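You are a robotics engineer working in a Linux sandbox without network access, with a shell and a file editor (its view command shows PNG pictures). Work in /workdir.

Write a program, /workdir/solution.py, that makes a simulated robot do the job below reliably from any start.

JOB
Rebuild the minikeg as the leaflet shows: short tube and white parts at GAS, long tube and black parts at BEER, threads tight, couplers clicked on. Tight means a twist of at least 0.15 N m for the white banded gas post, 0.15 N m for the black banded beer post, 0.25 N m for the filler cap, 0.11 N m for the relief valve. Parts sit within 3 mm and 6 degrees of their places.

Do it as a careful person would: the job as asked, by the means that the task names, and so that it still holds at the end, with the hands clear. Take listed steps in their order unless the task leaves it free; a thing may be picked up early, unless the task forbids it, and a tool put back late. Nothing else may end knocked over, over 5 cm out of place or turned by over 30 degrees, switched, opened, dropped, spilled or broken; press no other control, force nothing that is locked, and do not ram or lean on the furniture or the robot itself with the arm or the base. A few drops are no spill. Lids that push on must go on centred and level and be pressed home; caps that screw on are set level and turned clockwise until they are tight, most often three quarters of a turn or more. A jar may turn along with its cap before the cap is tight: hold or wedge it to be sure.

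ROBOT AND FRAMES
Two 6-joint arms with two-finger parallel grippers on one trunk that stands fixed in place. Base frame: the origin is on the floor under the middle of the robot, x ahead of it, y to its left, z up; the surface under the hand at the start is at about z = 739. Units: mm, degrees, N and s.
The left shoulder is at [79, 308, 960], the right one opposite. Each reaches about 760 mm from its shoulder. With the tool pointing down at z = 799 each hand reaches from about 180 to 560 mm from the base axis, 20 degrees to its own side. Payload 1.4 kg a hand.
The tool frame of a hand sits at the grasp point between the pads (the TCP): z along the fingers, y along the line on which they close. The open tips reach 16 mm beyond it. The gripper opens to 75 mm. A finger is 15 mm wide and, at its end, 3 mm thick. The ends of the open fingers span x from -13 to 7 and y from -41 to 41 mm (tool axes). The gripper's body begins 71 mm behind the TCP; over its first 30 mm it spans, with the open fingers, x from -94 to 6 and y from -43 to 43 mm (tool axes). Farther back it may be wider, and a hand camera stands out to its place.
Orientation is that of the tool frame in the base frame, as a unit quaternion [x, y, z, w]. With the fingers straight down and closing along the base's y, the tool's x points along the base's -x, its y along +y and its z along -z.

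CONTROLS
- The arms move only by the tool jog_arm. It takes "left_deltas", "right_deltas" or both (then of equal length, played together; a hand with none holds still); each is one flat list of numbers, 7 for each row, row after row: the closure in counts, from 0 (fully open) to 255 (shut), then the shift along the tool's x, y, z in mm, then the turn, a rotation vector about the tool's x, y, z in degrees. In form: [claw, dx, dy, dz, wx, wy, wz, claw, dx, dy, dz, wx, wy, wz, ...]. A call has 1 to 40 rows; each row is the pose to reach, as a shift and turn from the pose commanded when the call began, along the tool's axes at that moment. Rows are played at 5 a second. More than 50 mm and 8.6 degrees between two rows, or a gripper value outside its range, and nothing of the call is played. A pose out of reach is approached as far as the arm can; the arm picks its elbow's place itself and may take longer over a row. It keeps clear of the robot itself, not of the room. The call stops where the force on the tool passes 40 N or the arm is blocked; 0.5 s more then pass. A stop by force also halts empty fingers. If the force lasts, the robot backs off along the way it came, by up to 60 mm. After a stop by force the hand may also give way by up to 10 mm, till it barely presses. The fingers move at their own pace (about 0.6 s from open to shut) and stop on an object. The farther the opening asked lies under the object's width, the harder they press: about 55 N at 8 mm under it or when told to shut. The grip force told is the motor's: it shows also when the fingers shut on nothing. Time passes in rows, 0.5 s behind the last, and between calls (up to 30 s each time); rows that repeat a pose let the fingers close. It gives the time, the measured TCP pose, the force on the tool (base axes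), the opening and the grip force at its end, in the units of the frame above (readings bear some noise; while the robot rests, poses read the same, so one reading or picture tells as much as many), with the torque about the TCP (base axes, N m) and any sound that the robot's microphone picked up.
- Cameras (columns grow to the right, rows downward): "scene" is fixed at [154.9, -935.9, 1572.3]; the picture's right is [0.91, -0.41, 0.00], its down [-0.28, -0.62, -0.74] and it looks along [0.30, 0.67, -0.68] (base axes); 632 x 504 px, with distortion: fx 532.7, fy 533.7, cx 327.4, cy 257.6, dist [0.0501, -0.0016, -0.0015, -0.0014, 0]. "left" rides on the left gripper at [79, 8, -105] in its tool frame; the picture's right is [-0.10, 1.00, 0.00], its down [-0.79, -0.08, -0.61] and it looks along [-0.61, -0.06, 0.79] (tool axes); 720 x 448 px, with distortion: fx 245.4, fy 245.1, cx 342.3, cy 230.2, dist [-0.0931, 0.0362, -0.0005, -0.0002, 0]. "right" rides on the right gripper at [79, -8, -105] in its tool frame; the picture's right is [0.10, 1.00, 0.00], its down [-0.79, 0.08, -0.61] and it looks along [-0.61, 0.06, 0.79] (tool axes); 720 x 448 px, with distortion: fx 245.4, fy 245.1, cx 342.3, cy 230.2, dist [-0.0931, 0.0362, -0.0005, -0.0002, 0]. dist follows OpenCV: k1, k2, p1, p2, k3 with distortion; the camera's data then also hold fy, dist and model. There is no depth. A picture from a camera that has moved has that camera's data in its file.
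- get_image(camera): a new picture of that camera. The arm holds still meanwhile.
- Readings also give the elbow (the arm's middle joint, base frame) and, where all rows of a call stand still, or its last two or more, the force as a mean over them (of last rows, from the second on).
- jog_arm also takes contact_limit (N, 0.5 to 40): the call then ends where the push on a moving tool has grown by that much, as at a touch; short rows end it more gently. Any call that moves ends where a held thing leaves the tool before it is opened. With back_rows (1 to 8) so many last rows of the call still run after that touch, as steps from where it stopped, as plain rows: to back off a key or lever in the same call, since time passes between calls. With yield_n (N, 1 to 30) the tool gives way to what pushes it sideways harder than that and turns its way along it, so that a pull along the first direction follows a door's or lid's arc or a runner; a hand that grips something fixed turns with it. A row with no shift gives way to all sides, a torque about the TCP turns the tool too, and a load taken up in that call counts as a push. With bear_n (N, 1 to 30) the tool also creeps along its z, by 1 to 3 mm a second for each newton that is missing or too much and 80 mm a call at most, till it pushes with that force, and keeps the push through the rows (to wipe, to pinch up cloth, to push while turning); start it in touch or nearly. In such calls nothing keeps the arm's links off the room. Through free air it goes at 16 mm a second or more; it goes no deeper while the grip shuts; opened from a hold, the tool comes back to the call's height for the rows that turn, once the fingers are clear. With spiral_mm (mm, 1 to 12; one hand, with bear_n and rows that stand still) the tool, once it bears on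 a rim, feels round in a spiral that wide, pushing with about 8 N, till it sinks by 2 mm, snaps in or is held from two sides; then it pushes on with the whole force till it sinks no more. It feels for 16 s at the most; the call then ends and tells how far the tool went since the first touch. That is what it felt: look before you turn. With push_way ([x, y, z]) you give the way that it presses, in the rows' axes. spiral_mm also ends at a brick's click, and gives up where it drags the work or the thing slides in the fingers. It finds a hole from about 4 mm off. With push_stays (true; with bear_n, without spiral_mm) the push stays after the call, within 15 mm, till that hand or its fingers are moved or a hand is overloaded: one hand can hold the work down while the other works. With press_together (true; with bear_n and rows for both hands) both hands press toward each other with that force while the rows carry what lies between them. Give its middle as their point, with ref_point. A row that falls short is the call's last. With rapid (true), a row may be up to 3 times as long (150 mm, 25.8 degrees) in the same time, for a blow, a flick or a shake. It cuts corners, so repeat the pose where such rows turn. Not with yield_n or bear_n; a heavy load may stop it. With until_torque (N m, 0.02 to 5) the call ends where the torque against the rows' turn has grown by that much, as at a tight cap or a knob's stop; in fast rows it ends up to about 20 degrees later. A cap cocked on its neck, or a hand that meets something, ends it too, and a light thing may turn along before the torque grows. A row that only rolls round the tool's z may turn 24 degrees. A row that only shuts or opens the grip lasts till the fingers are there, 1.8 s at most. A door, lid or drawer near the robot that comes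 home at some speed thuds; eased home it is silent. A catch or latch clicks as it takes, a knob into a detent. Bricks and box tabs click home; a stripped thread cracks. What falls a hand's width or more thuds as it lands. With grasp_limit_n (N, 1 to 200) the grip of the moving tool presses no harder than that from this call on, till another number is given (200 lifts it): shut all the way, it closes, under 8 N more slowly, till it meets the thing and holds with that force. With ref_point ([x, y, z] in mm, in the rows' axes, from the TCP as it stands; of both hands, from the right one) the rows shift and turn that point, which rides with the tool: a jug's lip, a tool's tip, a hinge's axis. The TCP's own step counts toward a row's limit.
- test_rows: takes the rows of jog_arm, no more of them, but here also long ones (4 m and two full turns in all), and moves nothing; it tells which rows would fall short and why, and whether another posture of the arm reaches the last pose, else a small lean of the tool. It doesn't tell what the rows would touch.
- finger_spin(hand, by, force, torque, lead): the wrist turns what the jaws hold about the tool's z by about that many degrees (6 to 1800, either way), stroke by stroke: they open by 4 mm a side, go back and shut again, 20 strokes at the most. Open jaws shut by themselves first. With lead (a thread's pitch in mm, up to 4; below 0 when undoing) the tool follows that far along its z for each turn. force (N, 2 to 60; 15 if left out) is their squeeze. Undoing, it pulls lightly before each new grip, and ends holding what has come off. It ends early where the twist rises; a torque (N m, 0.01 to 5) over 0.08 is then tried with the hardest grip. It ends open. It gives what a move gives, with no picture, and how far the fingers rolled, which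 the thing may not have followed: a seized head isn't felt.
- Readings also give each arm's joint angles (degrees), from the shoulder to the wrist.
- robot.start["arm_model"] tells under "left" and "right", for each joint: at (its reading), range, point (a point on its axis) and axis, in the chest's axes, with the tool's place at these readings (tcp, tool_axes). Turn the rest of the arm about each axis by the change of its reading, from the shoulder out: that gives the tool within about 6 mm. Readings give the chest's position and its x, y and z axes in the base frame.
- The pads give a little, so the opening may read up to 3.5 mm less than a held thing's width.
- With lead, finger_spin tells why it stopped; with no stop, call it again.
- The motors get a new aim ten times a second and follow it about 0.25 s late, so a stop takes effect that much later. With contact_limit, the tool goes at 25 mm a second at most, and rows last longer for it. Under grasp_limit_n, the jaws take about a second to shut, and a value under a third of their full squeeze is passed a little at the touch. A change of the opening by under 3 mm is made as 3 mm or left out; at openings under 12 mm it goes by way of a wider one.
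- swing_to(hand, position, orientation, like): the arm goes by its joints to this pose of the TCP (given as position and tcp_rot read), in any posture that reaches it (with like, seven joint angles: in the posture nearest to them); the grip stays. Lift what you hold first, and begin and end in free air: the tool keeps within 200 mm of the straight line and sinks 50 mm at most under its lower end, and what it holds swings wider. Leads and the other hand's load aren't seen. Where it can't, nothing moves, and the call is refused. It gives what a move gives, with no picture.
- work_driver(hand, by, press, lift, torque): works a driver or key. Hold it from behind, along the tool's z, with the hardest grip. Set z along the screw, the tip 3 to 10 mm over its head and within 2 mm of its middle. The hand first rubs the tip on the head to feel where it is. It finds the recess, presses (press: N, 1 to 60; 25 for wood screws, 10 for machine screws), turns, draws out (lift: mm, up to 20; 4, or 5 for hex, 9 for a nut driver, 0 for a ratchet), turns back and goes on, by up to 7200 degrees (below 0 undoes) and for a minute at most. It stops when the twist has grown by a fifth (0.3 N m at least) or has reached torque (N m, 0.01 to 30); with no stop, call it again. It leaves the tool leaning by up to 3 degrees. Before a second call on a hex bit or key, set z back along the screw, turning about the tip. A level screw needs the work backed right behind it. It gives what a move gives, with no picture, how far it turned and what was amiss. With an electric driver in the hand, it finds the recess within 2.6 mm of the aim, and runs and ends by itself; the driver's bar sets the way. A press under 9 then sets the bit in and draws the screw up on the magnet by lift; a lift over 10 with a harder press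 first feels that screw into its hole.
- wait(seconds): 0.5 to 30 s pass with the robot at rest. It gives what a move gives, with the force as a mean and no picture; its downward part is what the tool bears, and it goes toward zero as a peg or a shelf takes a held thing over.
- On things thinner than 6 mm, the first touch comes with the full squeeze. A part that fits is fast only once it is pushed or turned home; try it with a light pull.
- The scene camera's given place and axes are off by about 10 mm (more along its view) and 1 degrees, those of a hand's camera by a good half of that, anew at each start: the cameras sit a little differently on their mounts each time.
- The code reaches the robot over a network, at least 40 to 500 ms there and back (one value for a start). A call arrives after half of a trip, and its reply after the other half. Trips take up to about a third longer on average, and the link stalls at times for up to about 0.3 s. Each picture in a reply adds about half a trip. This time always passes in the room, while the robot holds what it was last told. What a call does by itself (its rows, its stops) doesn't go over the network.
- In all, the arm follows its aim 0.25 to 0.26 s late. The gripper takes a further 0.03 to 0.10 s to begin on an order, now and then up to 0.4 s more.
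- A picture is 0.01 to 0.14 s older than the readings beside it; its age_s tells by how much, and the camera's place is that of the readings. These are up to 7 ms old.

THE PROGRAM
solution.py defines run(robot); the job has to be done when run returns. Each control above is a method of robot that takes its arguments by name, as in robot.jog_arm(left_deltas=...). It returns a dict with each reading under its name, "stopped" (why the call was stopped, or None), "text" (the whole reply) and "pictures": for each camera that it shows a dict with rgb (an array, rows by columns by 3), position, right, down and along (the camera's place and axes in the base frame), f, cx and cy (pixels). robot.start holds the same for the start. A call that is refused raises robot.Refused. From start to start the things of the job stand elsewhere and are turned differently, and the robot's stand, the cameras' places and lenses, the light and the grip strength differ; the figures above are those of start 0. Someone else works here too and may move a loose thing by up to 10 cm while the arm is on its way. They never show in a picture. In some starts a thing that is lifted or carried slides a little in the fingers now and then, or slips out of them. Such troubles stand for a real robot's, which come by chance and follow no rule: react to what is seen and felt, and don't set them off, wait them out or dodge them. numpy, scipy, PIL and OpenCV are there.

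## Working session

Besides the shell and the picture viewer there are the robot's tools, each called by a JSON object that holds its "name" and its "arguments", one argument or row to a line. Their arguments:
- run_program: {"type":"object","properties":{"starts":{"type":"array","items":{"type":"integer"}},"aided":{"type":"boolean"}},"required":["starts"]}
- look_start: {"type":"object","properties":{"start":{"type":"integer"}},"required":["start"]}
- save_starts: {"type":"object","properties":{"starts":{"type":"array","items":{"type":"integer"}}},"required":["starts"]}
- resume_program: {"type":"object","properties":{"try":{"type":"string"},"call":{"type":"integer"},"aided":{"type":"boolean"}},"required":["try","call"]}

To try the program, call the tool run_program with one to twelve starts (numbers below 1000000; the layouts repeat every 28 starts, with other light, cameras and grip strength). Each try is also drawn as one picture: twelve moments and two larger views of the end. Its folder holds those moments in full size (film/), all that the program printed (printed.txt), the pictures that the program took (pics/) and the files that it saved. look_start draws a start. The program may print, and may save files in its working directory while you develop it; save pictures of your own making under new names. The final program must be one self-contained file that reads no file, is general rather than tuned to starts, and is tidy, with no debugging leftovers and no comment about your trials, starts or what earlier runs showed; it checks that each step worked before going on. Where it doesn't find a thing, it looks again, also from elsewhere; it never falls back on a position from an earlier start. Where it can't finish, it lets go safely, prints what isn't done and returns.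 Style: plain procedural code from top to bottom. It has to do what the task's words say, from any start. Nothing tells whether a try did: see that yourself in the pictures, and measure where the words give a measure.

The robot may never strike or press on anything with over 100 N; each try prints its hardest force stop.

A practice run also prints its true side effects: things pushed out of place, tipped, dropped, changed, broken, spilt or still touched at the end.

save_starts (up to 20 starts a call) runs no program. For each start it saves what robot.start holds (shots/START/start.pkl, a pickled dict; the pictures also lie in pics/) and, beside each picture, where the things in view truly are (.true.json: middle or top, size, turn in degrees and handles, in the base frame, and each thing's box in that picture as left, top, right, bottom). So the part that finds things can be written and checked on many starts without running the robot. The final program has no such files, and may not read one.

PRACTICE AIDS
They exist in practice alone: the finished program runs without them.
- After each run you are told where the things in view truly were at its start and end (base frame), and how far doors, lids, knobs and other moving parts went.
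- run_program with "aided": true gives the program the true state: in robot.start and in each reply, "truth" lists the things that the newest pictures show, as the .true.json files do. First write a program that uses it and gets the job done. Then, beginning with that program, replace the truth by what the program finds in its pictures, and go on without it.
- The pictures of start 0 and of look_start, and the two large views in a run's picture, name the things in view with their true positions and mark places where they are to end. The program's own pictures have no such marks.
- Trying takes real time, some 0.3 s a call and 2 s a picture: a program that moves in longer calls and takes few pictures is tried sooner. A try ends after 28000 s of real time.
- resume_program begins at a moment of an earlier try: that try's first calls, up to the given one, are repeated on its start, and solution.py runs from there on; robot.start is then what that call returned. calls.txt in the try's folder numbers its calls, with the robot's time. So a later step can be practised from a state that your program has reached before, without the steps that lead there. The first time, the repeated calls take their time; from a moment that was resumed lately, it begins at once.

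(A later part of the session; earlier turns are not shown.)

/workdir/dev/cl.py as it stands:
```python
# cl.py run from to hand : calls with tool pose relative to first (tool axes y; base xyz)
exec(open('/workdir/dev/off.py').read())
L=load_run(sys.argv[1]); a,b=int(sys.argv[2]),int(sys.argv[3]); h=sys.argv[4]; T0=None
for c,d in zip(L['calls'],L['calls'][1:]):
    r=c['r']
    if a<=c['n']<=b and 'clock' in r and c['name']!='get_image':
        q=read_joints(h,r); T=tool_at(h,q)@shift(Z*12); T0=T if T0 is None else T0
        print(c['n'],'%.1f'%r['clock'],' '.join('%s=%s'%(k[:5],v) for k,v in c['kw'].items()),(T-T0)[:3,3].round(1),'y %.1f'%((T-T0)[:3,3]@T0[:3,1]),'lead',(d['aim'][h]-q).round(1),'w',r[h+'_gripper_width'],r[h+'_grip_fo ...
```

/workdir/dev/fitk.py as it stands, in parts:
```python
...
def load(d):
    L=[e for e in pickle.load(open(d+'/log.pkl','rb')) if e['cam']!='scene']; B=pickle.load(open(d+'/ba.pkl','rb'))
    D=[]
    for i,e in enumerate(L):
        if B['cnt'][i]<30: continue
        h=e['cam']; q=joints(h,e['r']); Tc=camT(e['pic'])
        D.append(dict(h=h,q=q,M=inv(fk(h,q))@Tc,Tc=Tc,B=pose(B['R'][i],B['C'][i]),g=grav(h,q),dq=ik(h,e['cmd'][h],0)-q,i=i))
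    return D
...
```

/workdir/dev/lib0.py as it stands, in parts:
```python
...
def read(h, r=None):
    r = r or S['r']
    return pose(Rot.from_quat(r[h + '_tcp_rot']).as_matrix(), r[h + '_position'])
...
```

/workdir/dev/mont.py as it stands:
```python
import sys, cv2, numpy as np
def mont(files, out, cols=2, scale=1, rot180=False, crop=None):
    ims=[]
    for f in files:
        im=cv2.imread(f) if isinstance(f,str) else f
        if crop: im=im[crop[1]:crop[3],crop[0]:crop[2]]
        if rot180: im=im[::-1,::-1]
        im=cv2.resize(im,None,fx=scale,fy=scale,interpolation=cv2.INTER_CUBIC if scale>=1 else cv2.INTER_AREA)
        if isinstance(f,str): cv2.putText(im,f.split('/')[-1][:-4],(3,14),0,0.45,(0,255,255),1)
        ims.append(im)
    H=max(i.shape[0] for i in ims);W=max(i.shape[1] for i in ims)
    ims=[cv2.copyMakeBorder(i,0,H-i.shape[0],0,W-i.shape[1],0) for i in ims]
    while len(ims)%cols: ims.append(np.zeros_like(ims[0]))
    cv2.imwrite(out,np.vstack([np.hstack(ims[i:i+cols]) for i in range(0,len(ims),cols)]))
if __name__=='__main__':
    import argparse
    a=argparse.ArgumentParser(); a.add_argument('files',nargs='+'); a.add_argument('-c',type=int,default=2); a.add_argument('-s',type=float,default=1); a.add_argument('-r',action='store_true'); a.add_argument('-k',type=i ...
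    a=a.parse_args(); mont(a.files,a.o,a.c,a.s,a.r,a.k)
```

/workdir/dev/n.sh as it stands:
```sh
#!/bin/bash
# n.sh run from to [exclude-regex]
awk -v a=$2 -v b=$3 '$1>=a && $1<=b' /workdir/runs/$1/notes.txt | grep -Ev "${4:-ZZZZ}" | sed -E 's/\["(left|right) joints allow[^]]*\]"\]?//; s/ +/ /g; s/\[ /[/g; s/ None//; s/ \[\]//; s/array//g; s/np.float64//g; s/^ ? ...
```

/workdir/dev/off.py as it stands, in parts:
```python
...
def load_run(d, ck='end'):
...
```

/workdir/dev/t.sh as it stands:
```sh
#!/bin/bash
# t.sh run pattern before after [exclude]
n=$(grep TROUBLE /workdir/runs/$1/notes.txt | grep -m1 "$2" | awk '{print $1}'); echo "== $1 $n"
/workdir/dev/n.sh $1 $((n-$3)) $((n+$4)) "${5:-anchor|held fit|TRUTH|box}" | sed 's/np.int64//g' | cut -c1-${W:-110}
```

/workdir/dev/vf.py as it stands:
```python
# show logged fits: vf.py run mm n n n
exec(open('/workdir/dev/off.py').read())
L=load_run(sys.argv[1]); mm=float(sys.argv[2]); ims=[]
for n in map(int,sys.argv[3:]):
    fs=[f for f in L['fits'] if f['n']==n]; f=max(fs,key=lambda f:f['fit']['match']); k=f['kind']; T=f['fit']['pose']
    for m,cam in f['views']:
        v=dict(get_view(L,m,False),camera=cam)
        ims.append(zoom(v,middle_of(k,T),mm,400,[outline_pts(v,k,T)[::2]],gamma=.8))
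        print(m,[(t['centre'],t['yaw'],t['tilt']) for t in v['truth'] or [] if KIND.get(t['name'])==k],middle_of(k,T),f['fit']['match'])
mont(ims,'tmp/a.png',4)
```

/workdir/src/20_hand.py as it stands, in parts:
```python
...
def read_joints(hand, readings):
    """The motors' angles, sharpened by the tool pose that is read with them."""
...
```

{"name": "run_program", "arguments": {
  "starts": [225,226,227,206,242,248,228,229],
  "aided": true
}}

```text
start 225: the program ran to its end; ended at 1951 s after 935 calls; force stops 0; side effects: none; picture: runs/057_start225/film.png
truly, at the start (base frame, mm): minikeg middle [434.0, -54.0, 807.0], turned 49.0 degrees; short gas tube middle [603.0, 30.0, 757.0], turned 66.0 degrees; poppet valve middle [254.0, 35.0, 737.0], turned -14.0 degrees; long beer tube middle [595.0, 210.0, 802.0], turned -79.0 degrees; poppet valve middle [244.0, 102.0, 745.0], turned 23.0 degrees; sealing ring middle [250.0, 37.0, 735.0], turned 91.0 degrees; white banded gas post middle [272.0, 325.0, 744.0], turned -67.0 degrees; gas coupler middle [428.0, -236.0, 745.0], turned 158.0 degrees; black banded beer post middle [651.0, 319.0, 744.0], turned 64.0 degrees; beer coupler middle [522.0, -268.0, 745.0], turned 70.0 degrees; filler cap middle [328.0, -283.0, 745.0], turned -20.0 degrees; relief valve middle [475.0, 288.0, 742.0], turned 106.0 degrees; parts block middle [427.0, 195.0, 740.0], turned -90.0 degrees; tube rack middle [601.0, 179.0, 749.0], turned -79.0 degrees
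truly, at the end (base frame, mm): minikeg middle [432.0, -53.0, 807.0], turned 47.0 degrees; sealing ring middle [405.0, -27.0, 865.0], turned 55.0 degrees; white banded gas post middle [419.0, -107.0, 883.0], turned -53.0 degrees; gas coupler middle [419.0, -107.0, 916.0], turned -84.0 degrees; black banded beer post middle [485.0, -37.0, 882.0], turned 178.0 degrees; beer coupler middle [485.0, -37.0, 916.0], turned -69.0 degrees; filler cap middle [405.0, -28.0, 883.0], turned 100.0 degrees; relief valve middle [405.0, -28.0, 905.0], turned -22.0 degrees; parts block middle [427.0, 195.0, 740.0], turned -90.0 degrees
Setback: the gas post isn't where it was
The keg is rebuilt.
cpu 482 real 3056 calls 935 MB 407

start 226: the program ran to its end; ended at 3176 s after 1451 calls; force stops 0; side effects: none; picture: runs/057_start226/film.png
truly, at the start (base frame, mm): minikeg middle [464.0, -161.0, 826.0], turned 51.0 degrees; short gas tube middle [583.0, 64.0, 776.0], turned 78.0 degrees; poppet valve middle [291.0, 6.0, 763.0], turned -29.0 degrees; long beer tube middle [683.0, 149.0, 821.0], turned -101.0 degrees; sealing ring middle [573.0, -537.0, 754.0], turned -44.0 degrees; white banded gas post middle [367.0, 53.0, 763.0], turned 88.0 degrees; gas coupler middle [441.0, -363.0, 764.0], turned 22.0 degrees; black banded beer post middle [317.0, -142.0, 763.0], turned 85.0 degrees; beer coupler middle [540.0, -404.0, 764.0], turned -67.0 degrees; filler cap middle [627.0, -340.0, 764.0], turned -14.0 degrees; relief valve middle [314.0, 53.0, 760.0], turned 8.0 degrees; parts block middle [486.0, 137.0, 759.0], turned -94.0 degrees
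truly, at the end (base frame, mm): minikeg middle [464.0, -161.0, 826.0], turned 51.0 degrees; short gas tube middle [457.0, -216.0, 870.0], turned 70.0 degrees; poppet valve middle [516.0, -141.0, 902.0], turned -63.0 degrees; long beer tube middle [516.0, -142.0, 831.0], turned -138.0 degrees; poppet valve middle [457.0, -216.0, 902.0], turned -82.0 degrees; sealing ring middle [437.0, 349.0, 754.0], turned 4.0 degrees; white banded gas post middle [367.0, 53.0, 763.0], turned 88.0 degrees; gas coupler middle [441.0, -363.0, 764.0], turned 22.0 degrees; black banded beer post middle [317.0, -142.0, 763.0], turned 85.0 degrees; beer coupler middle [540.0, -404.0, 764.0], turned -67.0 degrees; filler cap middle [627.0, -340.0, 764.0], turned -14.0 degrees; relief valve middle [314.0, 53.0, 760.0], turned 8.0 degrees
Setback: out of reach for the right arm
Setback: the beer poppet isn't to be seen
Setback: the beer poppet isn't to be seen
Setback: the beer poppet isn't to be seen
Setback: the beer poppet isn't to be seen
Setback: the beer poppet isn't to be seen
Giving up: the beer poppet isn't to be seen
Not done: beer poppet, gas post, beer post, ring, cap, valve, gas coupler, beer coupler
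cpu 1558 real 4290 calls 1451 MB 499

start 227: the program ran to its end; ended at 1811 s after 835 calls; force stops 0; side effects: none; picture: runs/057_start227/film.png
truly, at the start (base frame, mm): minikeg middle [359.0, -60.0, 821.0], turned 154.0 degrees; short gas tube middle [537.0, 289.0, 771.0], turned -104.0 degrees; poppet valve middle [303.0, 336.0, 758.0], turned 35.0 degrees; long beer tube middle [458.0, 343.0, 816.0], turned -97.0 degrees; poppet valve middle [531.0, 254.0, 758.0], turned 120.0 degrees; sealing ring middle [426.0, -247.0, 749.0], turned -101.0 degrees; white banded gas post middle [194.0, 382.0, 758.0], turned -90.0 degrees; gas coupler middle [566.0, -103.0, 759.0], turned 143.0 degrees; black banded beer post middle [292.0, 174.0, 758.0], turned -83.0 degrees; beer coupler middle [579.0, -247.0, 759.0], turned -107.0 degrees; filler cap middle [409.0, -374.0, 759.0], turned 117.0 degrees; relief valve middle [234.0, 245.0, 755.0], turned 179.0 degrees; parts block middle [369.0, 237.0, 754.0], turned -90.0 degrees; tube rack middle [454.0, 312.0, 763.0], turned -97.0 degrees
truly, at the end (base frame, mm): minikeg middle [360.0, -60.0, 821.0], turned 153.0 degrees; sealing ring middle [343.0, -92.0, 879.0], turned -127.0 degrees; white banded gas post middle [415.0, -57.0, 896.0], turned 56.0 degrees; gas coupler middle [415.0, -57.0, 930.0], turned 84.0 degrees; black banded beer post middle [330.0, -13.0, 896.0], turned 93.0 degrees; beer coupler middle [330.0, -13.0, 930.0], turned 160.0 degrees; filler cap middle [343.0, -92.0, 897.0], turned 62.0 degrees; relief valve middle [343.0, -92.0, 918.0], turned -29.0 degrees; parts block middle [369.0, 237.0, 754.0], turned -90.0 degrees; tube rack middle [454.0, 312.0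, 763.0], turned -97.0 degrees
Setback: the gas post slipped out
Setback: the fingers don't get to the ring
Setback: the gas coupler slipped out
The keg is rebuilt.
cpu 423 real 2679 calls 835 MB 372

start 206: the program ran to its end; ended at 2200 s after 846 calls; force stops 0; side effects: none; picture: runs/057_start206/film.png
truly, at the start (base frame, mm): minikeg middle [414.0, -147.0, 818.0], turned 162.0 degrees; short gas tube middle [563.0, 1.0, 768.0], turned -124.0 degrees; poppet valve middle [393.0, -1.0, 756.0], turned -98.0 degrees; long beer tube middle [445.0, 134.0, 813.0], turned -97.0 degrees; poppet valve middle [159.0, -70.0, 756.0], turned -22.0 degrees; sealing ring middle [184.0, -393.0, 746.0], turned -26.0 degrees; white banded gas post middle [245.0, 54.0, 755.0], turned 0.0 degrees; gas coupler middle [349.0, -378.0, 756.0], turned -20.0 degrees; black banded beer post middle [153.0, -130.0, 755.0], turned 115.0 degrees; beer coupler middle [441.0, -433.0, 756.0], turned -164.0 degrees; filler cap middle [249.0, -196.0, 756.0], turned 117.0 degrees; relief valve middle [310.0, 115.0, 752.0], turned -124.0 degrees; parts block middle [355.0, 102.0, 751.0], turned -96.0 degrees; tube rack middle [442.0, 102.0, 760.0], turned -97.0 degrees; leaflet middle [627.0, -483.0, 875.0], turned -96.0 degrees
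truly, at the end (base frame, mm): minikeg middle [414.0, -147.0, 818.0], turned 162.0 degrees; poppet valve middle [378.0, -106.0, 895.0], turned -30.0 degrees; sealing ring middle [184.0, -393.0, 746.0], turned -26.0 degrees; white banded gas post middle [468.0, -135.0, 893.0], turned -45.0 degrees; gas coupler middle [349.0, -378.0, 756.0], turned -20.0 degrees; beer coupler middle [441.0, -433.0, 756.0], turned -164.0 degrees; filler cap middle [451.0, -319.0, 756.0], turned 21.0 degrees; relief valve middle [310.0, 115.0, 752.0], turned -124.0 degrees; parts block middle [355.0, 102.0, 751.0], turned -96.0 degrees
Setback: no way to take the beer post
Setback: no way to take the beer post
Setback: no way to take the beer post
Setback: no way to take the beer post
Setback: no way to take the beer post
Setback: no way to take the beer post
Giving up: no way to take the beer post
Not done: beer post, ring, cap, valve, gas coupler, beer coupler
cpu 1343 real 3695 calls 846 MB 486

start 242: the program ran to its end; ended at 1508 s after 784 calls; force stops 0; side effects: none; picture: runs/057_start242/film.png
truly, at the start (base frame, mm): minikeg middle [380.0, -159.0, 810.0], turned 56.0 degrees; short gas tube middle [495.0, -11.0, 760.0], turned 94.0 degrees; poppet valve middle [528.0, 205.0, 748.0], turned -162.0 degrees; long beer tube middle [682.0, 85.0, 805.0], turned -74.0 degrees; poppet valve middle [544.0, -183.0, 748.0], turned -29.0 degrees; sealing ring middle [578.0, -333.0, 738.0], turned 122.0 degrees; white banded gas post middle [623.0, -148.0, 747.0], turned 140.0 degrees; gas coupler middle [472.0, -317.0, 748.0], turned -179.0 degrees; black banded beer post middle [295.0, 70.0, 747.0], turned 49.0 degrees; beer coupler middle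 [472.0, -426.0, 748.0], turned -123.0 degrees; filler cap middle [382.0, -413.0, 748.0], turned 9.0 degrees; relief valve middle [342.0, 6.0, 745.0], turned 2.0 degrees; parts block middle [454.0, 93.0, 743.0], turned -92.0 degrees
truly, at the end (base frame, mm): minikeg middle [379.0, -157.0, 810.0], turned 53.0 degrees; sealing ring middle [350.0, -136.0, 868.0], turned -161.0 degrees; white banded gas post middle [373.0, -212.0, 885.0], turned 23.0 degrees; gas coupler middle [373.0, -212.0, 919.0], turned -101.0 degrees; black banded beer post middle [430.0, -135.0, 885.0], turned 106.0 degrees; beer coupler middle [430.0, -135.0, 919.0], turned -85.0 degrees; filler cap middle [350.0, -136.0, 886.0], turned 7.0 degrees; relief valve middle [350.0, -136.0, 908.0], turned -30.0 degrees
The keg is rebuilt.
cpu 302 real 2552 calls 784 MB 395

start 248: the program ran to its end; ended at 2377 s after 1007 calls; force stops 0; side effects: none; picture: runs/057_start248/film.png
truly, at the start (base frame, mm): minikeg middle [380.0, 20.0, 807.0], turned 49.0 degrees; short gas tube middle [292.0, 205.0, 757.0], turned -67.0 degrees; poppet valve middle [526.0, 46.0, 744.0], turned 27.0 degrees; long beer tube middle [510.0, 283.0, 802.0], turned -119.0 degrees; poppet valve middle [389.0, 338.0, 744.0], turned 46.0 degrees; sealing ring middle [426.0, -279.0, 735.0], turned 116.0 degrees; white banded gas post middle [471.0, 432.0, 744.0], turned 95.0 degrees; gas coupler middle [473.0, -140.0, 745.0], turned 39.0 degrees; black banded beer post middle [627.0, 28.0, 744.0], turned -73.0 degrees; beer coupler middle [530.0, -282.0, 745.0], turned -17.0 degrees; filler cap middle [294.0, -212.0, 745.0], turned -98.0 degrees; relief valve middle [225.0, 312.0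, 741.0], turned 62.0 degrees; parts block middle [392.0, 236.0, 740.0], turned -86.0 degrees; tube rack middle [494.0, 255.0, 749.0], turned -119.0 degrees
truly, at the end (base frame, mm): minikeg middle [380.0, 22.0, 807.0], turned 47.0 degrees; sealing ring middle [355.0, 46.0, 865.0], turned -133.0 degrees; white banded gas post middle [367.0, -32.0, 882.0], turned -146.0 degrees; gas coupler middle [367.0, -32.0, 916.0], turned -60.0 degrees; black banded beer post middle [433.0, 38.0, 882.0], turned 47.0 degrees; beer coupler middle [433.0, 38.0, 916.0], turned -76.0 degrees; filler cap middle [353.0, 47.0, 883.0], turned 136.0 degrees; relief valve middle [353.0, 47.0, 904.0], turned 156.0 degrees; parts block middle [392.0, 236.0, 740.0], turned -86.0 degrees; tube rack middle [494.0, 254.0, 749.0], turned -120.0 degrees
Setback: the ring slipped out
Setback: the fingers don't get to the ring
Setback: the fingers missed the ring
Setback: the fingers don't get to the ring
Setback: the fingers missed the ring
Setback: the valve slipped out
The keg is rebuilt.
cpu 718 real 3727 calls 1007 MB 413

start 228: the program ran to its end; ended at 1578 s after 606 calls; force stops 0; side effects: none; picture: runs/057_start228/film.png
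truly, at the start (base frame, mm): minikeg middle [319.0, 79.0, 807.0], turned -178.0 degrees; short gas tube middle [587.0, 134.0, 757.0], turned 70.0 degrees; poppet valve middle [546.0, 57.0, 744.0], turned -76.0 degrees; long beer tube middle [473.0, 363.0, 802.0], turned -69.0 degrees; poppet valve middle [576.0, 70.0, 744.0], turned 87.0 degrees; sealing ring middle [255.0, -87.0, 735.0], turned 152.0 degrees; white banded gas post middle [447.0, 153.0, 743.0], turned -133.0 degrees; gas coupler middle [435.0, -174.0, 744.0], turned -6.0 degrees; black banded beer post middle [187.0, 10.0, 743.0], turned -20.0 degrees; beer coupler middle [371.0, -296.0, 744.0], turned -163.0 degrees; filler cap middle [348.0, -189.0, 745.0], turned -153.0 degrees; relief valve middle [300.0, -77.0, 741.0], turned -157.0 degrees; parts block middle [366.0, 288.0, 740.0], turned -89.0 degrees; tube rack middle [484.0, 333.0, 749.0], turned -69.0 degrees
truly, at the end (base frame, mm): minikeg middle [320.0, 79.0, 807.0], turned -178.0 degrees; poppet valve middle [272.0, 106.0, 883.0], turned -69.0 degrees; long beer tube middle [271.0, 106.0, 812.0], turned -114.0 degrees; sealing ring middle [502.0, -18.0, 735.0], turned 102.0 degrees; white banded gas post middle [367.0, 109.0, 882.0], turned -39.0 degrees; gas coupler middle [435.0, -174.0, 744.0], turned -6.0 degrees; black banded beer post middle [203.0, 81.0, 743.0], turned -75.0 degrees; beer coupler middle [371.0, -296.0, 744.0], turned -163.0 degrees; filler cap middle [348.0, -189.0, 745.0], turned -153.0 degrees; relief valve middle [476.0, -369.0, 741.0], turned 104.0 degrees; parts block middle [366.0, 288.0, 740.0], turned -89.0 degrees; tube rack middle [484.0, 333.0, 749.0], turned -69.0 degrees
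Setback: the part doesn't lie as it seemed to
Setback: no way to take the beer post
Setback: no way to take the beer post
Setback: no way to take the beer post
Setback: no way to take the beer post
Setback: no way to take the beer post
Giving up: no way to take the beer post
Not done: beer post, ring, cap, valve, gas coupler, beer coupler
cpu 944 real 2861 calls 606 MB 443

start 229: the program ran to its end; ended at 1942 s after 842 calls; force stops 0; side effects: none; picture: runs/057_start229/film.png
truly, at the start (base frame, mm): minikeg middle [380.0, 2.0, 822.0], turned 90.0 degrees; short gas tube middle [454.0, 134.0, 772.0], turned 111.0 degrees; poppet valve middle [263.0, 358.0, 759.0], turned -27.0 degrees; long beer tube middle [476.0, 338.0, 817.0], turned -81.0 degrees; poppet valve middle [503.0, 182.0, 759.0], turned -93.0 degrees; sealing ring middle [398.0, -270.0, 750.0], turned 54.0 degrees; white banded gas post middle [558.0, 210.0, 759.0], turned -2.0 degrees; gas coupler middle [445.0, -184.0, 760.0], turned -5.0 degrees; black banded beer post middle [294.0, 132.0, 759.0], turned 149.0 degrees; beer coupler middle [593.0, -337.0, 760.0], turned 33.0 degrees; filler cap middle [571.0, -37.0, 760.0], turned -42.0 degrees; relief valve middle [580.0, 38.0, 756.0], turned -159.0 degrees; parts block middle [392.0, 265.0, 755.0], turned -85.0 degrees; tube rack middle [482.0, 307.0, 764.0], turned -81.0 degrees
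truly, at the end (base frame, mm): minikeg middle [381.0, 1.0, 822.0], turned 89.0 degrees; poppet valve middle [435.0, -165.0, 751.0], turned -127.0 degrees; sealing ring middle [344.0, 2.0, 880.0], turned 11.0 degrees; white banded gas post middle [408.0, -48.0, 897.0], turned 66.0 degrees; gas coupler middle [408.0, -48.0, 931.0], turned -59.0 degrees; black banded beer post middle [410.0, 48.0, 897.0], turned 58.0 degrees; beer coupler middle [410.0, 48.0, 931.0], turned -173.0 degrees; filler cap middle [345.0, 2.0, 898.0], turned -61.0 degrees; relief valve middle [345.0, 2.0, 919.0], turned 108.0 degrees; parts block middle [392.0, 265.0, 755.0], turned -85.0 degrees; tube rack middle [482.0, 307.0, 764.0], turned -81.0 degrees
Setback: the gas post hasn't stayed in its place
The keg is rebuilt.
cpu 459 real 2888 calls 842 MB 378
```

```bash
cd /workdir && dev/t.sh 057_start229 "hasn't stayed" 34 60 "box|pick|anchor|held fit"; python3 - <<'E'
import pickle
L=pickle.load(open('/workdir/runs/057_start229/log.pkl','rb'))
for c in L['calls']:
    if c['r'].get('heard'): print(c['n'],c['name'],c['kw'],c['r']['heard'])
E
```

```text
== 057_start229 258
228 versus gas post end [-48.08 -27.52 15.04] tilt 1/0 err [-0.07 0.28 -0.46]
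237 lower 5 tip [-0.07 -0.27 13.28] axis [0.26 -0.24] F [0.2, -2.1, 4.1] w 24.50
239 versus gas post end [-48.72 -27.81 14.8 ] tilt 0/0 err [0.32 0.13 0.3 ]
241 felt tip [-2.22 -0.74 16.84] axis [-0.11 1.04] F [0.2, -7.9, 4.3] w 24.50
246 inspect gas post -41/-2.1 -56/15.5 -12/6.8 -15/9.2 -9/6.6 -3/-0.1
250 inspect gas post -44/8.7 -29/14.7 -14/2.8 -10/2.6 -6/7.1 -5/8.0
254 inspect gas post -33/4.1 -19/15.7 -1/7.4 0/7.4 0/7.4 0/7.4
258 inspect gas post -29/0.0 -34/13.7 -30/7.8 -30/7.8 -30/8.0 -30/7.9
258 TROUBLE the gas post hasn't stayed in its place
274 LID gas post 6 -74.59
308 survey 16 [[428. -147. 772.]]
308 survey 16 [[428. -147. 772.]]
308 PLAN gas post ('right', ([30]), (6.5)) ('right', ([30]), (6.5))
244 jog_arm {'left_deltas': 7} thud
778 jog_arm {'right_deltas': 2} snap
836 jog_arm {'left_deltas': 2} snap
```

```bash
cd /workdir && dev/n.sh 057_start229 205 240 "box|pick|anchor|held fit"; python3 dev/vf.py 057_start229 45 223 228 239 246 | cut -c1-150; python3 dev/cl.py 057_start229 229 245 left | cut -c1-200; python3 - <<'E'
import pickle
L=pickle.load(open('/workdir/runs/057_start229/log.pkl','rb'))
for c in L['calls']:
    if 215<c['n']<250 and c['r'].get('truth'): print(c['n'],[(t['centre'],t['tilt']) for t in c['r']['truth'] if 'poppet' in t['name'] or 'gas post' in t['name']])
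E
```

```text
211 at grasp [-1.1 -1.42 -0.75 0.07 -0.02 -0.14] width 24.50
218 versus gas post end [-48.46 -29.73 47.11] tilt 1/2 err [0.09 0.32 -0.4 ]
228 versus gas post end [-48.08 -27.52 15.04] tilt 1/0 err [-0.07 0.28 -0.46]
237 lower 5 tip [-0.07 -0.27 13.28] axis [0.26 -0.24] F [0.2, -2.1, 4.1] w 24.50
239 versus gas post end [-48.72 -27.81 14.8 ] tilt 0/0 err [0.32 0.13 0.3 ]
229 522.5 left_=2 [0. 0. 0.] y 0.0 lead [-0.1 -0.9 -0.   0.3 -0.5 -0.2] w 24.5 53.1 F [1.0, -5.8, -0.8]  
230 523.8 left_=2 [-0.   1.8 -0.1] y -1.5 lead [-0.1  0.5 -0.1  0.1 -0.6 -0.1] w 24.5 53.7 F [-1.7, 7.4, -0.1]  
231 525.0 left_=2 [ 1.  -0.4 -3.3] y 0.8 lead [-0.1  0.3 -0.7  1.1 -0.5 -0.5] w 24.5 53.2 F [1.0, -5.0, 0.7]  
232 526.3 left_=2 [ 0.6  0.4 -2.8] y -0.1 lead [-0.1 -0.5 -0.5  1.1 -0.5 -0.4] w 24.5 53.0 F [0.6, -3.6, -1.1]  
233 527.6 left_=2 [-0.2  2.1 -2.3] y -2.0 lead [-0.  -0.6 -0.3  0.5 -0.6 -0.2] w 24.5 53.0 F [-0.6, 1.5, -1.7]  
234 528.9 left_=2 [-0.3  1.1 -1.6] y -1.2 lead [ 0.  -0.7 -0.1 -0.6 -0.7  0. ] w 24.5 53.4 F [-1.4, 3.0, -1.8]  
235 530.1 left_=2 [-0.   1.2 -1.6] y -1.0 lead [-0.  -0.5 -0.  -0.7 -0.8 -0. ] w 24.5 53.4 F [-1.2, 4.1, -1.6]  
236 531.4 left_=2 [ 0.   0.7 -1.7] y -0.7 lead [ 0.  -0.3 -0.  -0.7 -0.9  0. ] w 24.5 53.2 F [-0.5, 1.8, -1.9]  
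237 533.7 left_=7 [ 0.7  0.8 -6. ] y -0.5 lead [ 0.   1.4  0.6 -1.   0.1 -0.2] w 24.5 53.2 F [0.2, -2.1, 4.1]  
240 544.6 left_=40 [ 0.4 -0.8 -3.9] y 0.8 lead [ 0.2  0.3  1.3 -0.4  1.1 -1. ] w 24.5 53.1 F [0.6, -2.0, 2.8]  
241 547.3 left_=9 [ 1.1 -1.1 -4.1] y 1.4 lead [ 0.3  0.5  0.7 -0.9  1.1 -0.7] w 24.5 53.3 F [0.2, -7.9, 4.3]  
242 548.6 left_=2 [ 1.  -1.4 -3.4] y 1.6 lead [ 0.   0.1  0.1 -0.1  0.  -0.1] w 24.5 52.9 F [-0.6, -2.6, 0.6]  
243 549.9 left_=1 [ 1.1 -2.8 -2.7] y 2.9 lead [ 0.1  0.1  0.1  0.3  0.1 -0.1] w 39.4 0.0 F [-0.7, -0.2, -0.1]  
244 552.1 left_=7 [ 2.1 -2.3 42. ] y 4.2 lead [ 0.  -0.6 -0.8  0.7  0.1 -0.3] w 39.4 0.2 F [-0.6, 0.7, -3.1]  thud
216 [([409.0, 49.0, 898.0], 0), ([409.0, -46.0, 898.0], 0), ([410.0, -47.0, 944.0], 2)]
217 [([409.0, 49.0, 898.0], 0), ([409.0, -46.0, 898.0], 0), ([410.0, -47.0, 944.0], 2)]
218 [([409.0, 49.0, 898.0], 0), ([409.0, -46.0, 898.0], 0), ([410.0, -47.0, 944.0], 2)]
219 [([409.0, 49.0, 898.0], 0), ([409.0, -46.0, 898.0], 0), ([408.0, -45.0, 932.0], 1)]
220 [([409.0, 49.0, 898.0], 0), ([409.0, -46.0, 898.0], 0), ([409.0, -47.0, 938.0], 0)]
221 [([409.0, 49.0, 898.0], 0), ([409.0, -46.0, 898.0], 0), ([408.0, -46.0, 937.0], 0)]
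222 [([409.0, 49.0, 898.0], 0), ([409.0, -46.0, 898.0], 0), ([408.0, -45.0, 912.0], 0)]
223 [([409.0, 49.0, 898.0], 0), ([409.0, -46.0, 898.0], 0), ([409.0, -47.0, 911.0], 0)]
224 [([409.0, 49.0, 898.0], 0), ([409.0, -46.0, 898.0], 0), ([408.0, -46.0, 911.0], 0)]
225 [([409.0, 49.0, 898.0], 0), ([409.0, -46.0, 898.0], 0), ([408.0, -46.0, 911.0], 0)]
226 [([409.0, 49.0, 898.0], 0), ([409.0, -46.0, 898.0], 0), ([408.0, -46.0, 912.0], 0)]
227 [([409.0, 49.0, 898.0], 0), ([409.0, -46.0, 898.0], 0), ([408.0, -46.0, 912.0], 0)]
228 [([409.0, 49.0, 898.0], 0), ([409.0, -46.0, 898.0], 0), ([408.0, -46.0, 912.0], 0)]
229 [([409.0, 49.0, 898.0], 0), ([409.0, -46.0, 898.0], 0), ([408.0, -46.0, 916.0], 0)]
230 [([409.0, 49.0, 898.0], 0), ([409.0, -46.0, 898.0], 0), ([408.0, -45.0, 916.0], 0)]
231 [([409.0, 49.0, 898.0], 0), ([409.0, -46.0, 898.0], 0), ([409.0, -47.0, 913.0], 1)]
232 [([409.0, 49.0, 898.0], 0), ([409.0, -46.0, 898.0], 0), ([409.0, -47.0, 913.0], 0)]
233 [([409.0, 49.0, 898.0], 0), ([409.0, -46.0, 898.0], 0), ([408.0, -45.0, 914.0], 1)]
234 [([409.0, 49.0, 898.0], 0), ([409.0, -46.0, 898.0], 0), ([408.0, -46.0, 914.0], 0)]
235 [([409.0, 49.0, 898.0], 0), ([409.0, -46.0, 898.0], 0), ([408.0, -46.0, 914.0], 0)]
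236 [([409.0, 49.0, 898.0], 0), ([409.0, -46.0, 898.0], 0), ([408.0, -46.0, 914.0], 0)]
237 [([409.0, 49.0, 898.0], 0), ([409.0, -46.0, 898.0], 0), ([408.0, -47.0, 911.0], 0)]
238 [([409.0, 49.0, 898.0], 0), ([409.0, -46.0, 898.0], 0), ([408.0, -47.0, 911.0], 0)]
239 [([409.0, 49.0, 898.0], 0), ([409.0, -46.0, 898.0], 0), ([408.0, -47.0, 911.0], 0)]
240 [([409.0, 49.0, 898.0], 0), ([409.0, -46.0, 898.0], 0), ([408.0, -48.0, 913.0], 1)]
241 [([409.0, 49.0, 898.0], 0), ([409.0, -46.0, 898.0], 0), ([408.0, -49.0, 913.0], 1)]
242 [([409.0, 49.0, 898.0], 0), ([409.0, -46.0, 898.0], 0), ([408.0, -49.0, 913.0], 1)]
243 [([409.0, 49.0, 898.0], 0), ([408.0, -49.0, 900.0], 19), ([407.0, -56.0, 909.0], 30)]
244 [([409.0, 49.0, 898.0], 0), ([436.0, -147.0, 758.0], 32), ([436.0, -145.0, 767.0], 5)]
245 [([409.0, 49.0, 898.0], 0), ([435.0, -147.0, 758.0], 33), ([434.0, -145.0, 767.0], 5)]
246 [([409.0, 49.0, 898.0], 0), ([435.0, -147.0, 758.0], 33), ([434.0, -145.0, 767.0], 5)]
247 [([409.0, 49.0, 898.0], 0), ([435.0, -147.0, 758.0], 33), ([434.0, -145.0, 767.0], 5)]
248 [([409.0, 49.0, 898.0], 0), ([435.0, -147.0, 758.0], 33), ([434.0, -145.0, 767.0], 5)]
249 [([409.0, 49.0, 898.0], 0), ([435.0, -147.0, 758.0], 33), ([434.0, -145.0, 767.0], 5)]Traceback (most recent call last):
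  File "/workdir/dev/vf.py", line 5, in <module>
    fs=[f for f in L['fits'] if f['n']==n]; f=max(fs,key=lambda f:f['fit']['match']); k=f['kind']; T=f['fit']['pose']
                                              ~~~^^^^^^^^^^^^^^^^^^^^^^^^^^^^^^^^^^^
ValueError: max() iterable argument is empty
```

View /workdir/tmp/a.png

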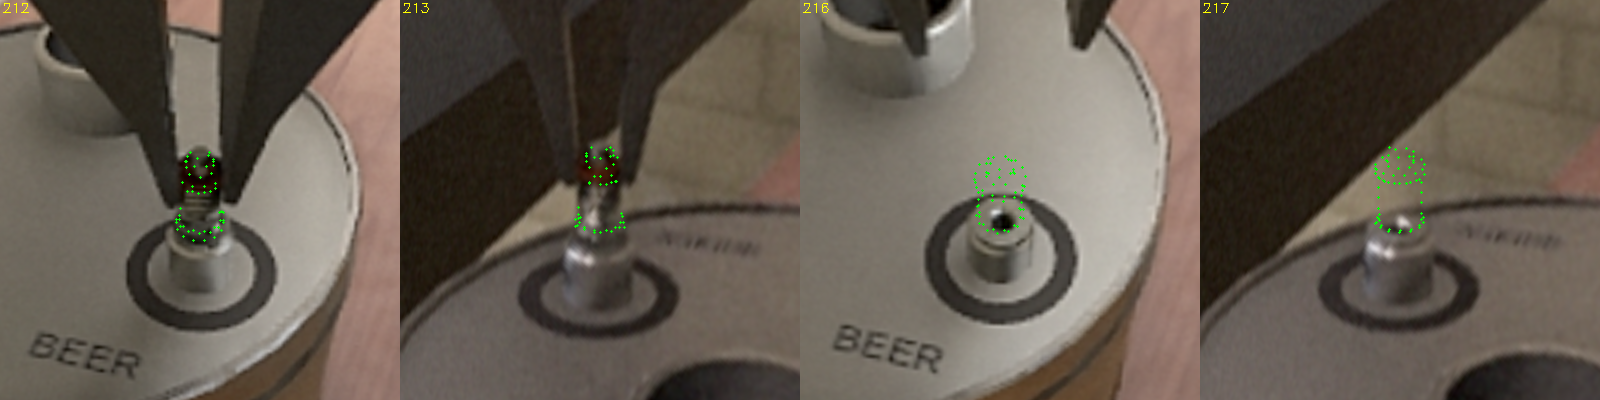

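```bash
cd /workdir && dev/t.sh 057_start226 "out of reach" 36 6 "box|anchor|held fit"; python3 - <<'E'
exec(open('/workdir/dev/off.py').read())
L=load_run('057_start226')
n=[int(l.split()[0]) for l in open(L['dir']+'/notes.txt') if 'out of reach' in l][0]
for c in L['calls']:
    if n-12<c['n']<n+3 and 'clock' in c['r']: print(c['n'],read_joints('right',c['r']),c['r']['right_gripper_width'])
E
sed -n '/^def joints_for/,/^$/p' src/*.py; dev/t.sh 057_start248 "ring slipped" 12 330 "box|anchor|held fit|versus|inspect|TRUTH|turned|test" | head -50
```

```text
== 057_start226 190
155 versus poppet end [-48.2 -28.37 19.91] tilt 1/1 err [-0.3 -0.05 0.4 ]
157 lower 7 tip [0.72 -0.9 9.52] axis [0.42 -0.28] F [1.1, -0.4, 3.1] w 9.90
159 versus poppet end [-47.41 -29.06 9.36] tilt 1/1 err [-0.16 0.04 0.86]
163 inspect poppet 94/9.1 95/9.0
163 versus poppet end [-47.41 -28.84 9.1 ] tilt 0/0 err [-0.25 0.35 0.6 ]
163 CHECKPOINT in gas poppet
163 CHECKPOINT gas poppet
163 PLAN beer poppet ('right', ([15]), (5.9)) ('right', ([15]), (5.9))
167 pick fit beer poppet 51.92 [-0.27 -0.9 -0.18 -0.04 -0.01 0. ]
170 pick fit beer poppet 58.05 [-0.79 0.42 -0.08 0.11 0.17 0. ]
172 pick miss 0.49
173 at grasp [0.32 0.7 0.22 0.13 0.21 -0.07] width 9.50
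180 versus poppet end [46.92 -26.33 26.89] tilt 2/0 err [-0.48 0.18 0.38]
184 versus poppet end [48. -27.43 21.65] tilt 1/2 err [-0.35 0.5 1.15]
187 lower 7 tip [-0.42 0.75 8.68] axis [0.05 0.26] F [8.1, 2.7, 3.2] w 9.50
189 versus poppet end [47.93 -27.49 9.61] tilt 1/2 err [-0.48 0.47 1.11]
190 TROUBLE out of reach for the right arm
181 [19.06 48.4  45.69 71.4  -1.   -0.64] 9.5
182 [19.09 48.56 45.61 71.63 -0.82 -0.56] 9.5
185 [19.1  49.12 45.02 71.83 -0.83 -0.61] 9.5
186 [19.13 49.2  44.9  72.08 -0.74 -0.61] 9.5
187 [19.15 48.42 48.59 69.09 -0.78 -0.6 ] 9.5
190 [19.2  48.38 48.71 69.03 -0.78 -0.57] 24.7
191 [19.2  48.38 48.71 69.03 -0.78 -0.57] 24.7
192 [19.2  48.38 48.71 69.03 -0.78 -0.57] 24.7
def joints_for(hand, T, margin=6.0):
    """What the motors read when the tool truly is at T, or None if that is out of reach."""
    error, wanted = errors[hand], solve(hand, T)
    if wanted[2] < FOREARM_BEND + 4 or not within_limits(wanted - error[0], margin - 10):
        return None
    q = trimmed(hand, wanted, inverse(trim(hand, *error.flat)))
    q = 2 * q - bent(hand, q, error)
    for _ in range(8):
        miss = wanted - true_joints(hand, q, error) if within_limits(q, margin - 2) else 0
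        q = q + miss
        if np.abs(miss).max() < 0.03:
            break
    return q if within_limits(q, margin) else None

== 057_start248 423
412 pick fit ring 236.83 [-0.19 1.11 -0.08 -0.12 0.02 -0. ]
419 pick miss 0.59
420 at grasp [-0.25 -0.39 0.21 -1.02 0.16 0.5 ] width 5.50
423 TROUBLE the ring slipped out
441 LID ring 6 603.92
441 PLAN ring ('right', ([65]), (53.2)) (None, (0), inf)
444 pick fit ring 50.15 [1.16 0.28 -0.04 0.22 0.11 -0. ]
447 pick fit ring 46.15 [-0.56 0.8 -0.19 0.07 0.18 -0. ]
454 pick miss 3.96
455 TROUBLE the fingers don't get to the ring
459 PLAN ring ('left', ([30]), (59.0)) (None, (0), inf)
462 pick fit ring 140.88 [-1.11 0.44 0.24 5.51 -2.03 0. ]
465 pick fit ring 137.73 [0.69 -0.42 0.4 0.3 -0.69 0. ]
467 pick miss 1.04
468 at grasp [-0.58 0.94 -0.6 -0.8 -0.52 -0.19] width 11.10
470 TROUBLE the fingers missed the ring
486 LID ring 6 498.51
486 PLAN ring ('right', ([65]), (51.6)) (None, (0), inf)
489 pick fit ring 92.91 [7.28 0.88 1.35 10.72 0.62 0. ]
492 pick fit ring 82.79 [-1.2 -1.14 2.24 0.18 0.27 0. ]
494 pick miss 7.27
495 TROUBLE the fingers don't get to the ring
498 PLAN ring ('left', ([65]), (32.5)) ('left', ([52., 0., 3., 3., 0., -6.]), (7.4))
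501 pick fit ring 162.12 [-9.51 -3.01 4.68 0.08 0.13 0. ]
504 pick fit ring 135.80 [-1.75 0.96 1.83 -0.04 -0.12 0. ]
508 pick miss 2.96
509 at grasp [-0.52 1.85 3.3 -0.5 -0.61 0.23] width 12.60
512 TROUBLE the fingers missed the ring
528 LID ring 6 612.42
528 PLAN ring ('right', ([58]), (51.6)) (None, (0), inf)
531 pick fit ring 108.76 [5.87 -0.15 0.76 10.54 2.55 0. ]
534 pick fit ring 123.63 [-4.34 -1.18 3.36 0.6 0.14 -0. ]
536 pick miss 0.78
537 at grasp [1.54 -1.04 0.08 0.27 0.48 -0.23] width 5.70
552 lower 18 tip [0.22 0.27 21.28] axis [1.1 0.4] F [-1.1, 0.1, 3.0] w 5.10
556 felt tip [0.72 2. 18.71] axis [-0.36 -0.37] F [-1.7, -4.8, 0.1] w 5.10
559 lower 18 tip [0.21 -0.07 21.1 ] axis [-0.51 3.54] F [-1.2, -1.8, 3.5] w 5.10
563 CHECKPOINT in ring
563 CHECKPOINT ring
563 PLAN cap ('right', ([0]), (4.1)) ('right', ([0]), (4.1))
567 pick fit cap 78.22 [3.4 -0.29 -0.63 -0.03 -0.25 0. ]
570 pick fit cap 80.21 [-0.31 -0.56 -0.26 -0.17 0.05 -0. ]
572 pick miss 0.48
573 at grasp [0.13 -0.05 -0.65 0. 0.03 -0.02] width 53.20
577 no way to 0
591 lower 13 tip [-1.24 -0.62 27.45] axis [-1.04 0.55] F [1.7, 3.6, 8.7] w 53.20
595 felt tip [-1.6 -1.59 28.63] axis [-0.93 0.69] F [-3.8, -6.3, 2.6] w 53.20
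615 lower 13 tip [-1.26 -1.92 27.05] axis [-0.24 0.58] F [1.7, 2.3, 7.3] w 53.20
619 felt tip [-0.48 -2.45 22.51] axis [-0.42 0.74] F [-2.6, -5.0, 0.4] w 53.20
```

```bash
cd /workdir && dev/n.sh 057_start248 556 700 "box|anchor|held fit|pick|test|TRUTH" | head -40; python3 dev/vf.py 057_start248 60 447 465 563 593 | cut -c1-150
```

```text
556 felt tip [0.72 2. 18.71] axis [-0.36 -0.37] F [-1.7, -4.8, 0.1] w 5.10
558 versus ring end [0.14 37.06 21.72] tilt 4/5 err [-0.45 -0.89 2.71]
559 lower 18 tip [0.21 -0.07 21.1 ] axis [-0.51 3.54] F [-1.2, -1.8, 3.5] w 5.10
563 inspect ring 67/10.3 113/16.6
563 versus ring end [-1.08 35.48 16.61] tilt 20/33 err [-1.87 -3.61 2.37]
563 CHECKPOINT in ring
563 CHECKPOINT ring
563 PLAN cap ('right', ([0]), (4.1)) ('right', ([0]), (4.1))
573 at grasp [0.13 -0.05 -0.65 0. 0.03 -0.02] width 53.20
577 no way to 0
580 versus cap end [-0.3 36.07 35.11] tilt 0/0 err [0.03 -0.05 0.11]
588 versus cap end [-0.67 35.43 28.98] tilt 1/1 err [0.17 0.07 -0.03]
591 lower 13 tip [-1.24 -0.62 27.45] axis [-1.04 0.55] F [1.7, 3.6, 8.7] w 53.20
593 versus cap end [-1.21 35.06 28.67] tilt 1/2 err [-0.49 -0.2 -0.34]
595 felt tip [-1.6 -1.59 28.63] axis [-0.93 0.69] F [-3.8, -6.3, 2.6] w 53.20
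597 versus cap end [-1.49 34.31 28.75] tilt 1/1 err [0.06 -0.37 -0.26]
605 versus cap end [-0.04 36.06 33.21] tilt 0/0 err [0.16 -0.04 0.21]
611 versus cap end [-0.2 35.9 30.42] tilt 0/0 err [0.02 -0.24 0.42]
615 lower 13 tip [-1.26 -1.92 27.05] axis [-0.24 0.58] F [1.7, 2.3, 7.3] w 53.20
617 versus cap end [-1.01 33.21 28.23] tilt 1/1 err [0.69 0.02 0.23]
619 felt tip [-0.48 -2.45 22.51] axis [-0.42 0.74] F [-2.6, -5.0, 0.4] w 53.20
621 versus cap end [-0.58 32.7 22.06] tilt 1/0 err [0.44 -0.02 0.06]
629 versus cap end [-0.5 33.74 37.83] tilt 1/1 err [0.31 1.29 0.83]
634 versus cap end [0.16 35.99 27.24] tilt 1/1 err [0.68 1.13 1.24]
636 lower 13 tip [1.49 0.71 14.61] axis [0.78 -0.79] F [0.8, 1.8, 1.7] w 53.20
638 versus cap end [0.22 36.52 14.38] tilt 1/0 err [0.74 0.55 0.38]
642 inspect cap 155/14.6 156/14.9
642 versus cap end [-0.19 37.1 14.61] tilt 1/0 err [0.05 1.22 0.6 ]
642 CHECKPOINT in cap
642 stroke left 14 10.00
650 turned 194.17 52.80 [-4.7, 4.4, 0.3] [-0.33, -0.51, 0.07] False
656 turned 388.45 53.20 [-4.3, 3.3, -1.9] [-0.28, -0.53, 0.08] False
662 turned 582.65 52.30 [-2.1, 2.6, 0.4] [-0.37, -0.46, 0.07] False
669 turned 777.15 53.20 [-3.7, 3.8, 0.5] [-0.39, -0.66, 0.12] False
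674 turned 971.38 52.30 [-2.6, 3.2, 0.2] [-0.26, -0.53, 0.1] False
681 turned 1081.66 53.00 [-0.2, 0.3, 0.7] [0.07, -0.13, -0.04] True
688 turned 1083.93 52.10 [4.1, -5.6, 2.2] [0.29, 0.22, 0.52] True
693 inspect cap 49/8.5 50/8.4
693 versus cap end [-0.19 36.17 8.46] tilt 1/0 err [-0.24 -0.6 0.46]
693 CHECKPOINT cap
447 [([357.0, 43.0, 880.0], -142.0, 34)] [355.3   44.01 878.39] 46.149310774258176
465 [([356.0, 44.0, 880.0], -148.0, 28)] [354.7   43.83 878.96] 137.72666653763568
562 [([351.0, 49.0, 879.0], -136.0, 33)] [351.06  44.65 884.39] 113.17427055568298
563 [([351.0, 49.0, 879.0], -136.0, 33)] [351.06  44.65 884.39] 113.17427055568298
592 [([353.0, 44.0, 904.0], -13.0, 2)] [351.46  42.96 906.68] 75.4763404946823
593 [([353.0, 44.0, 904.0], -13.0, 2)] [351.46  42.96 906.68] 75.4763404946823
```

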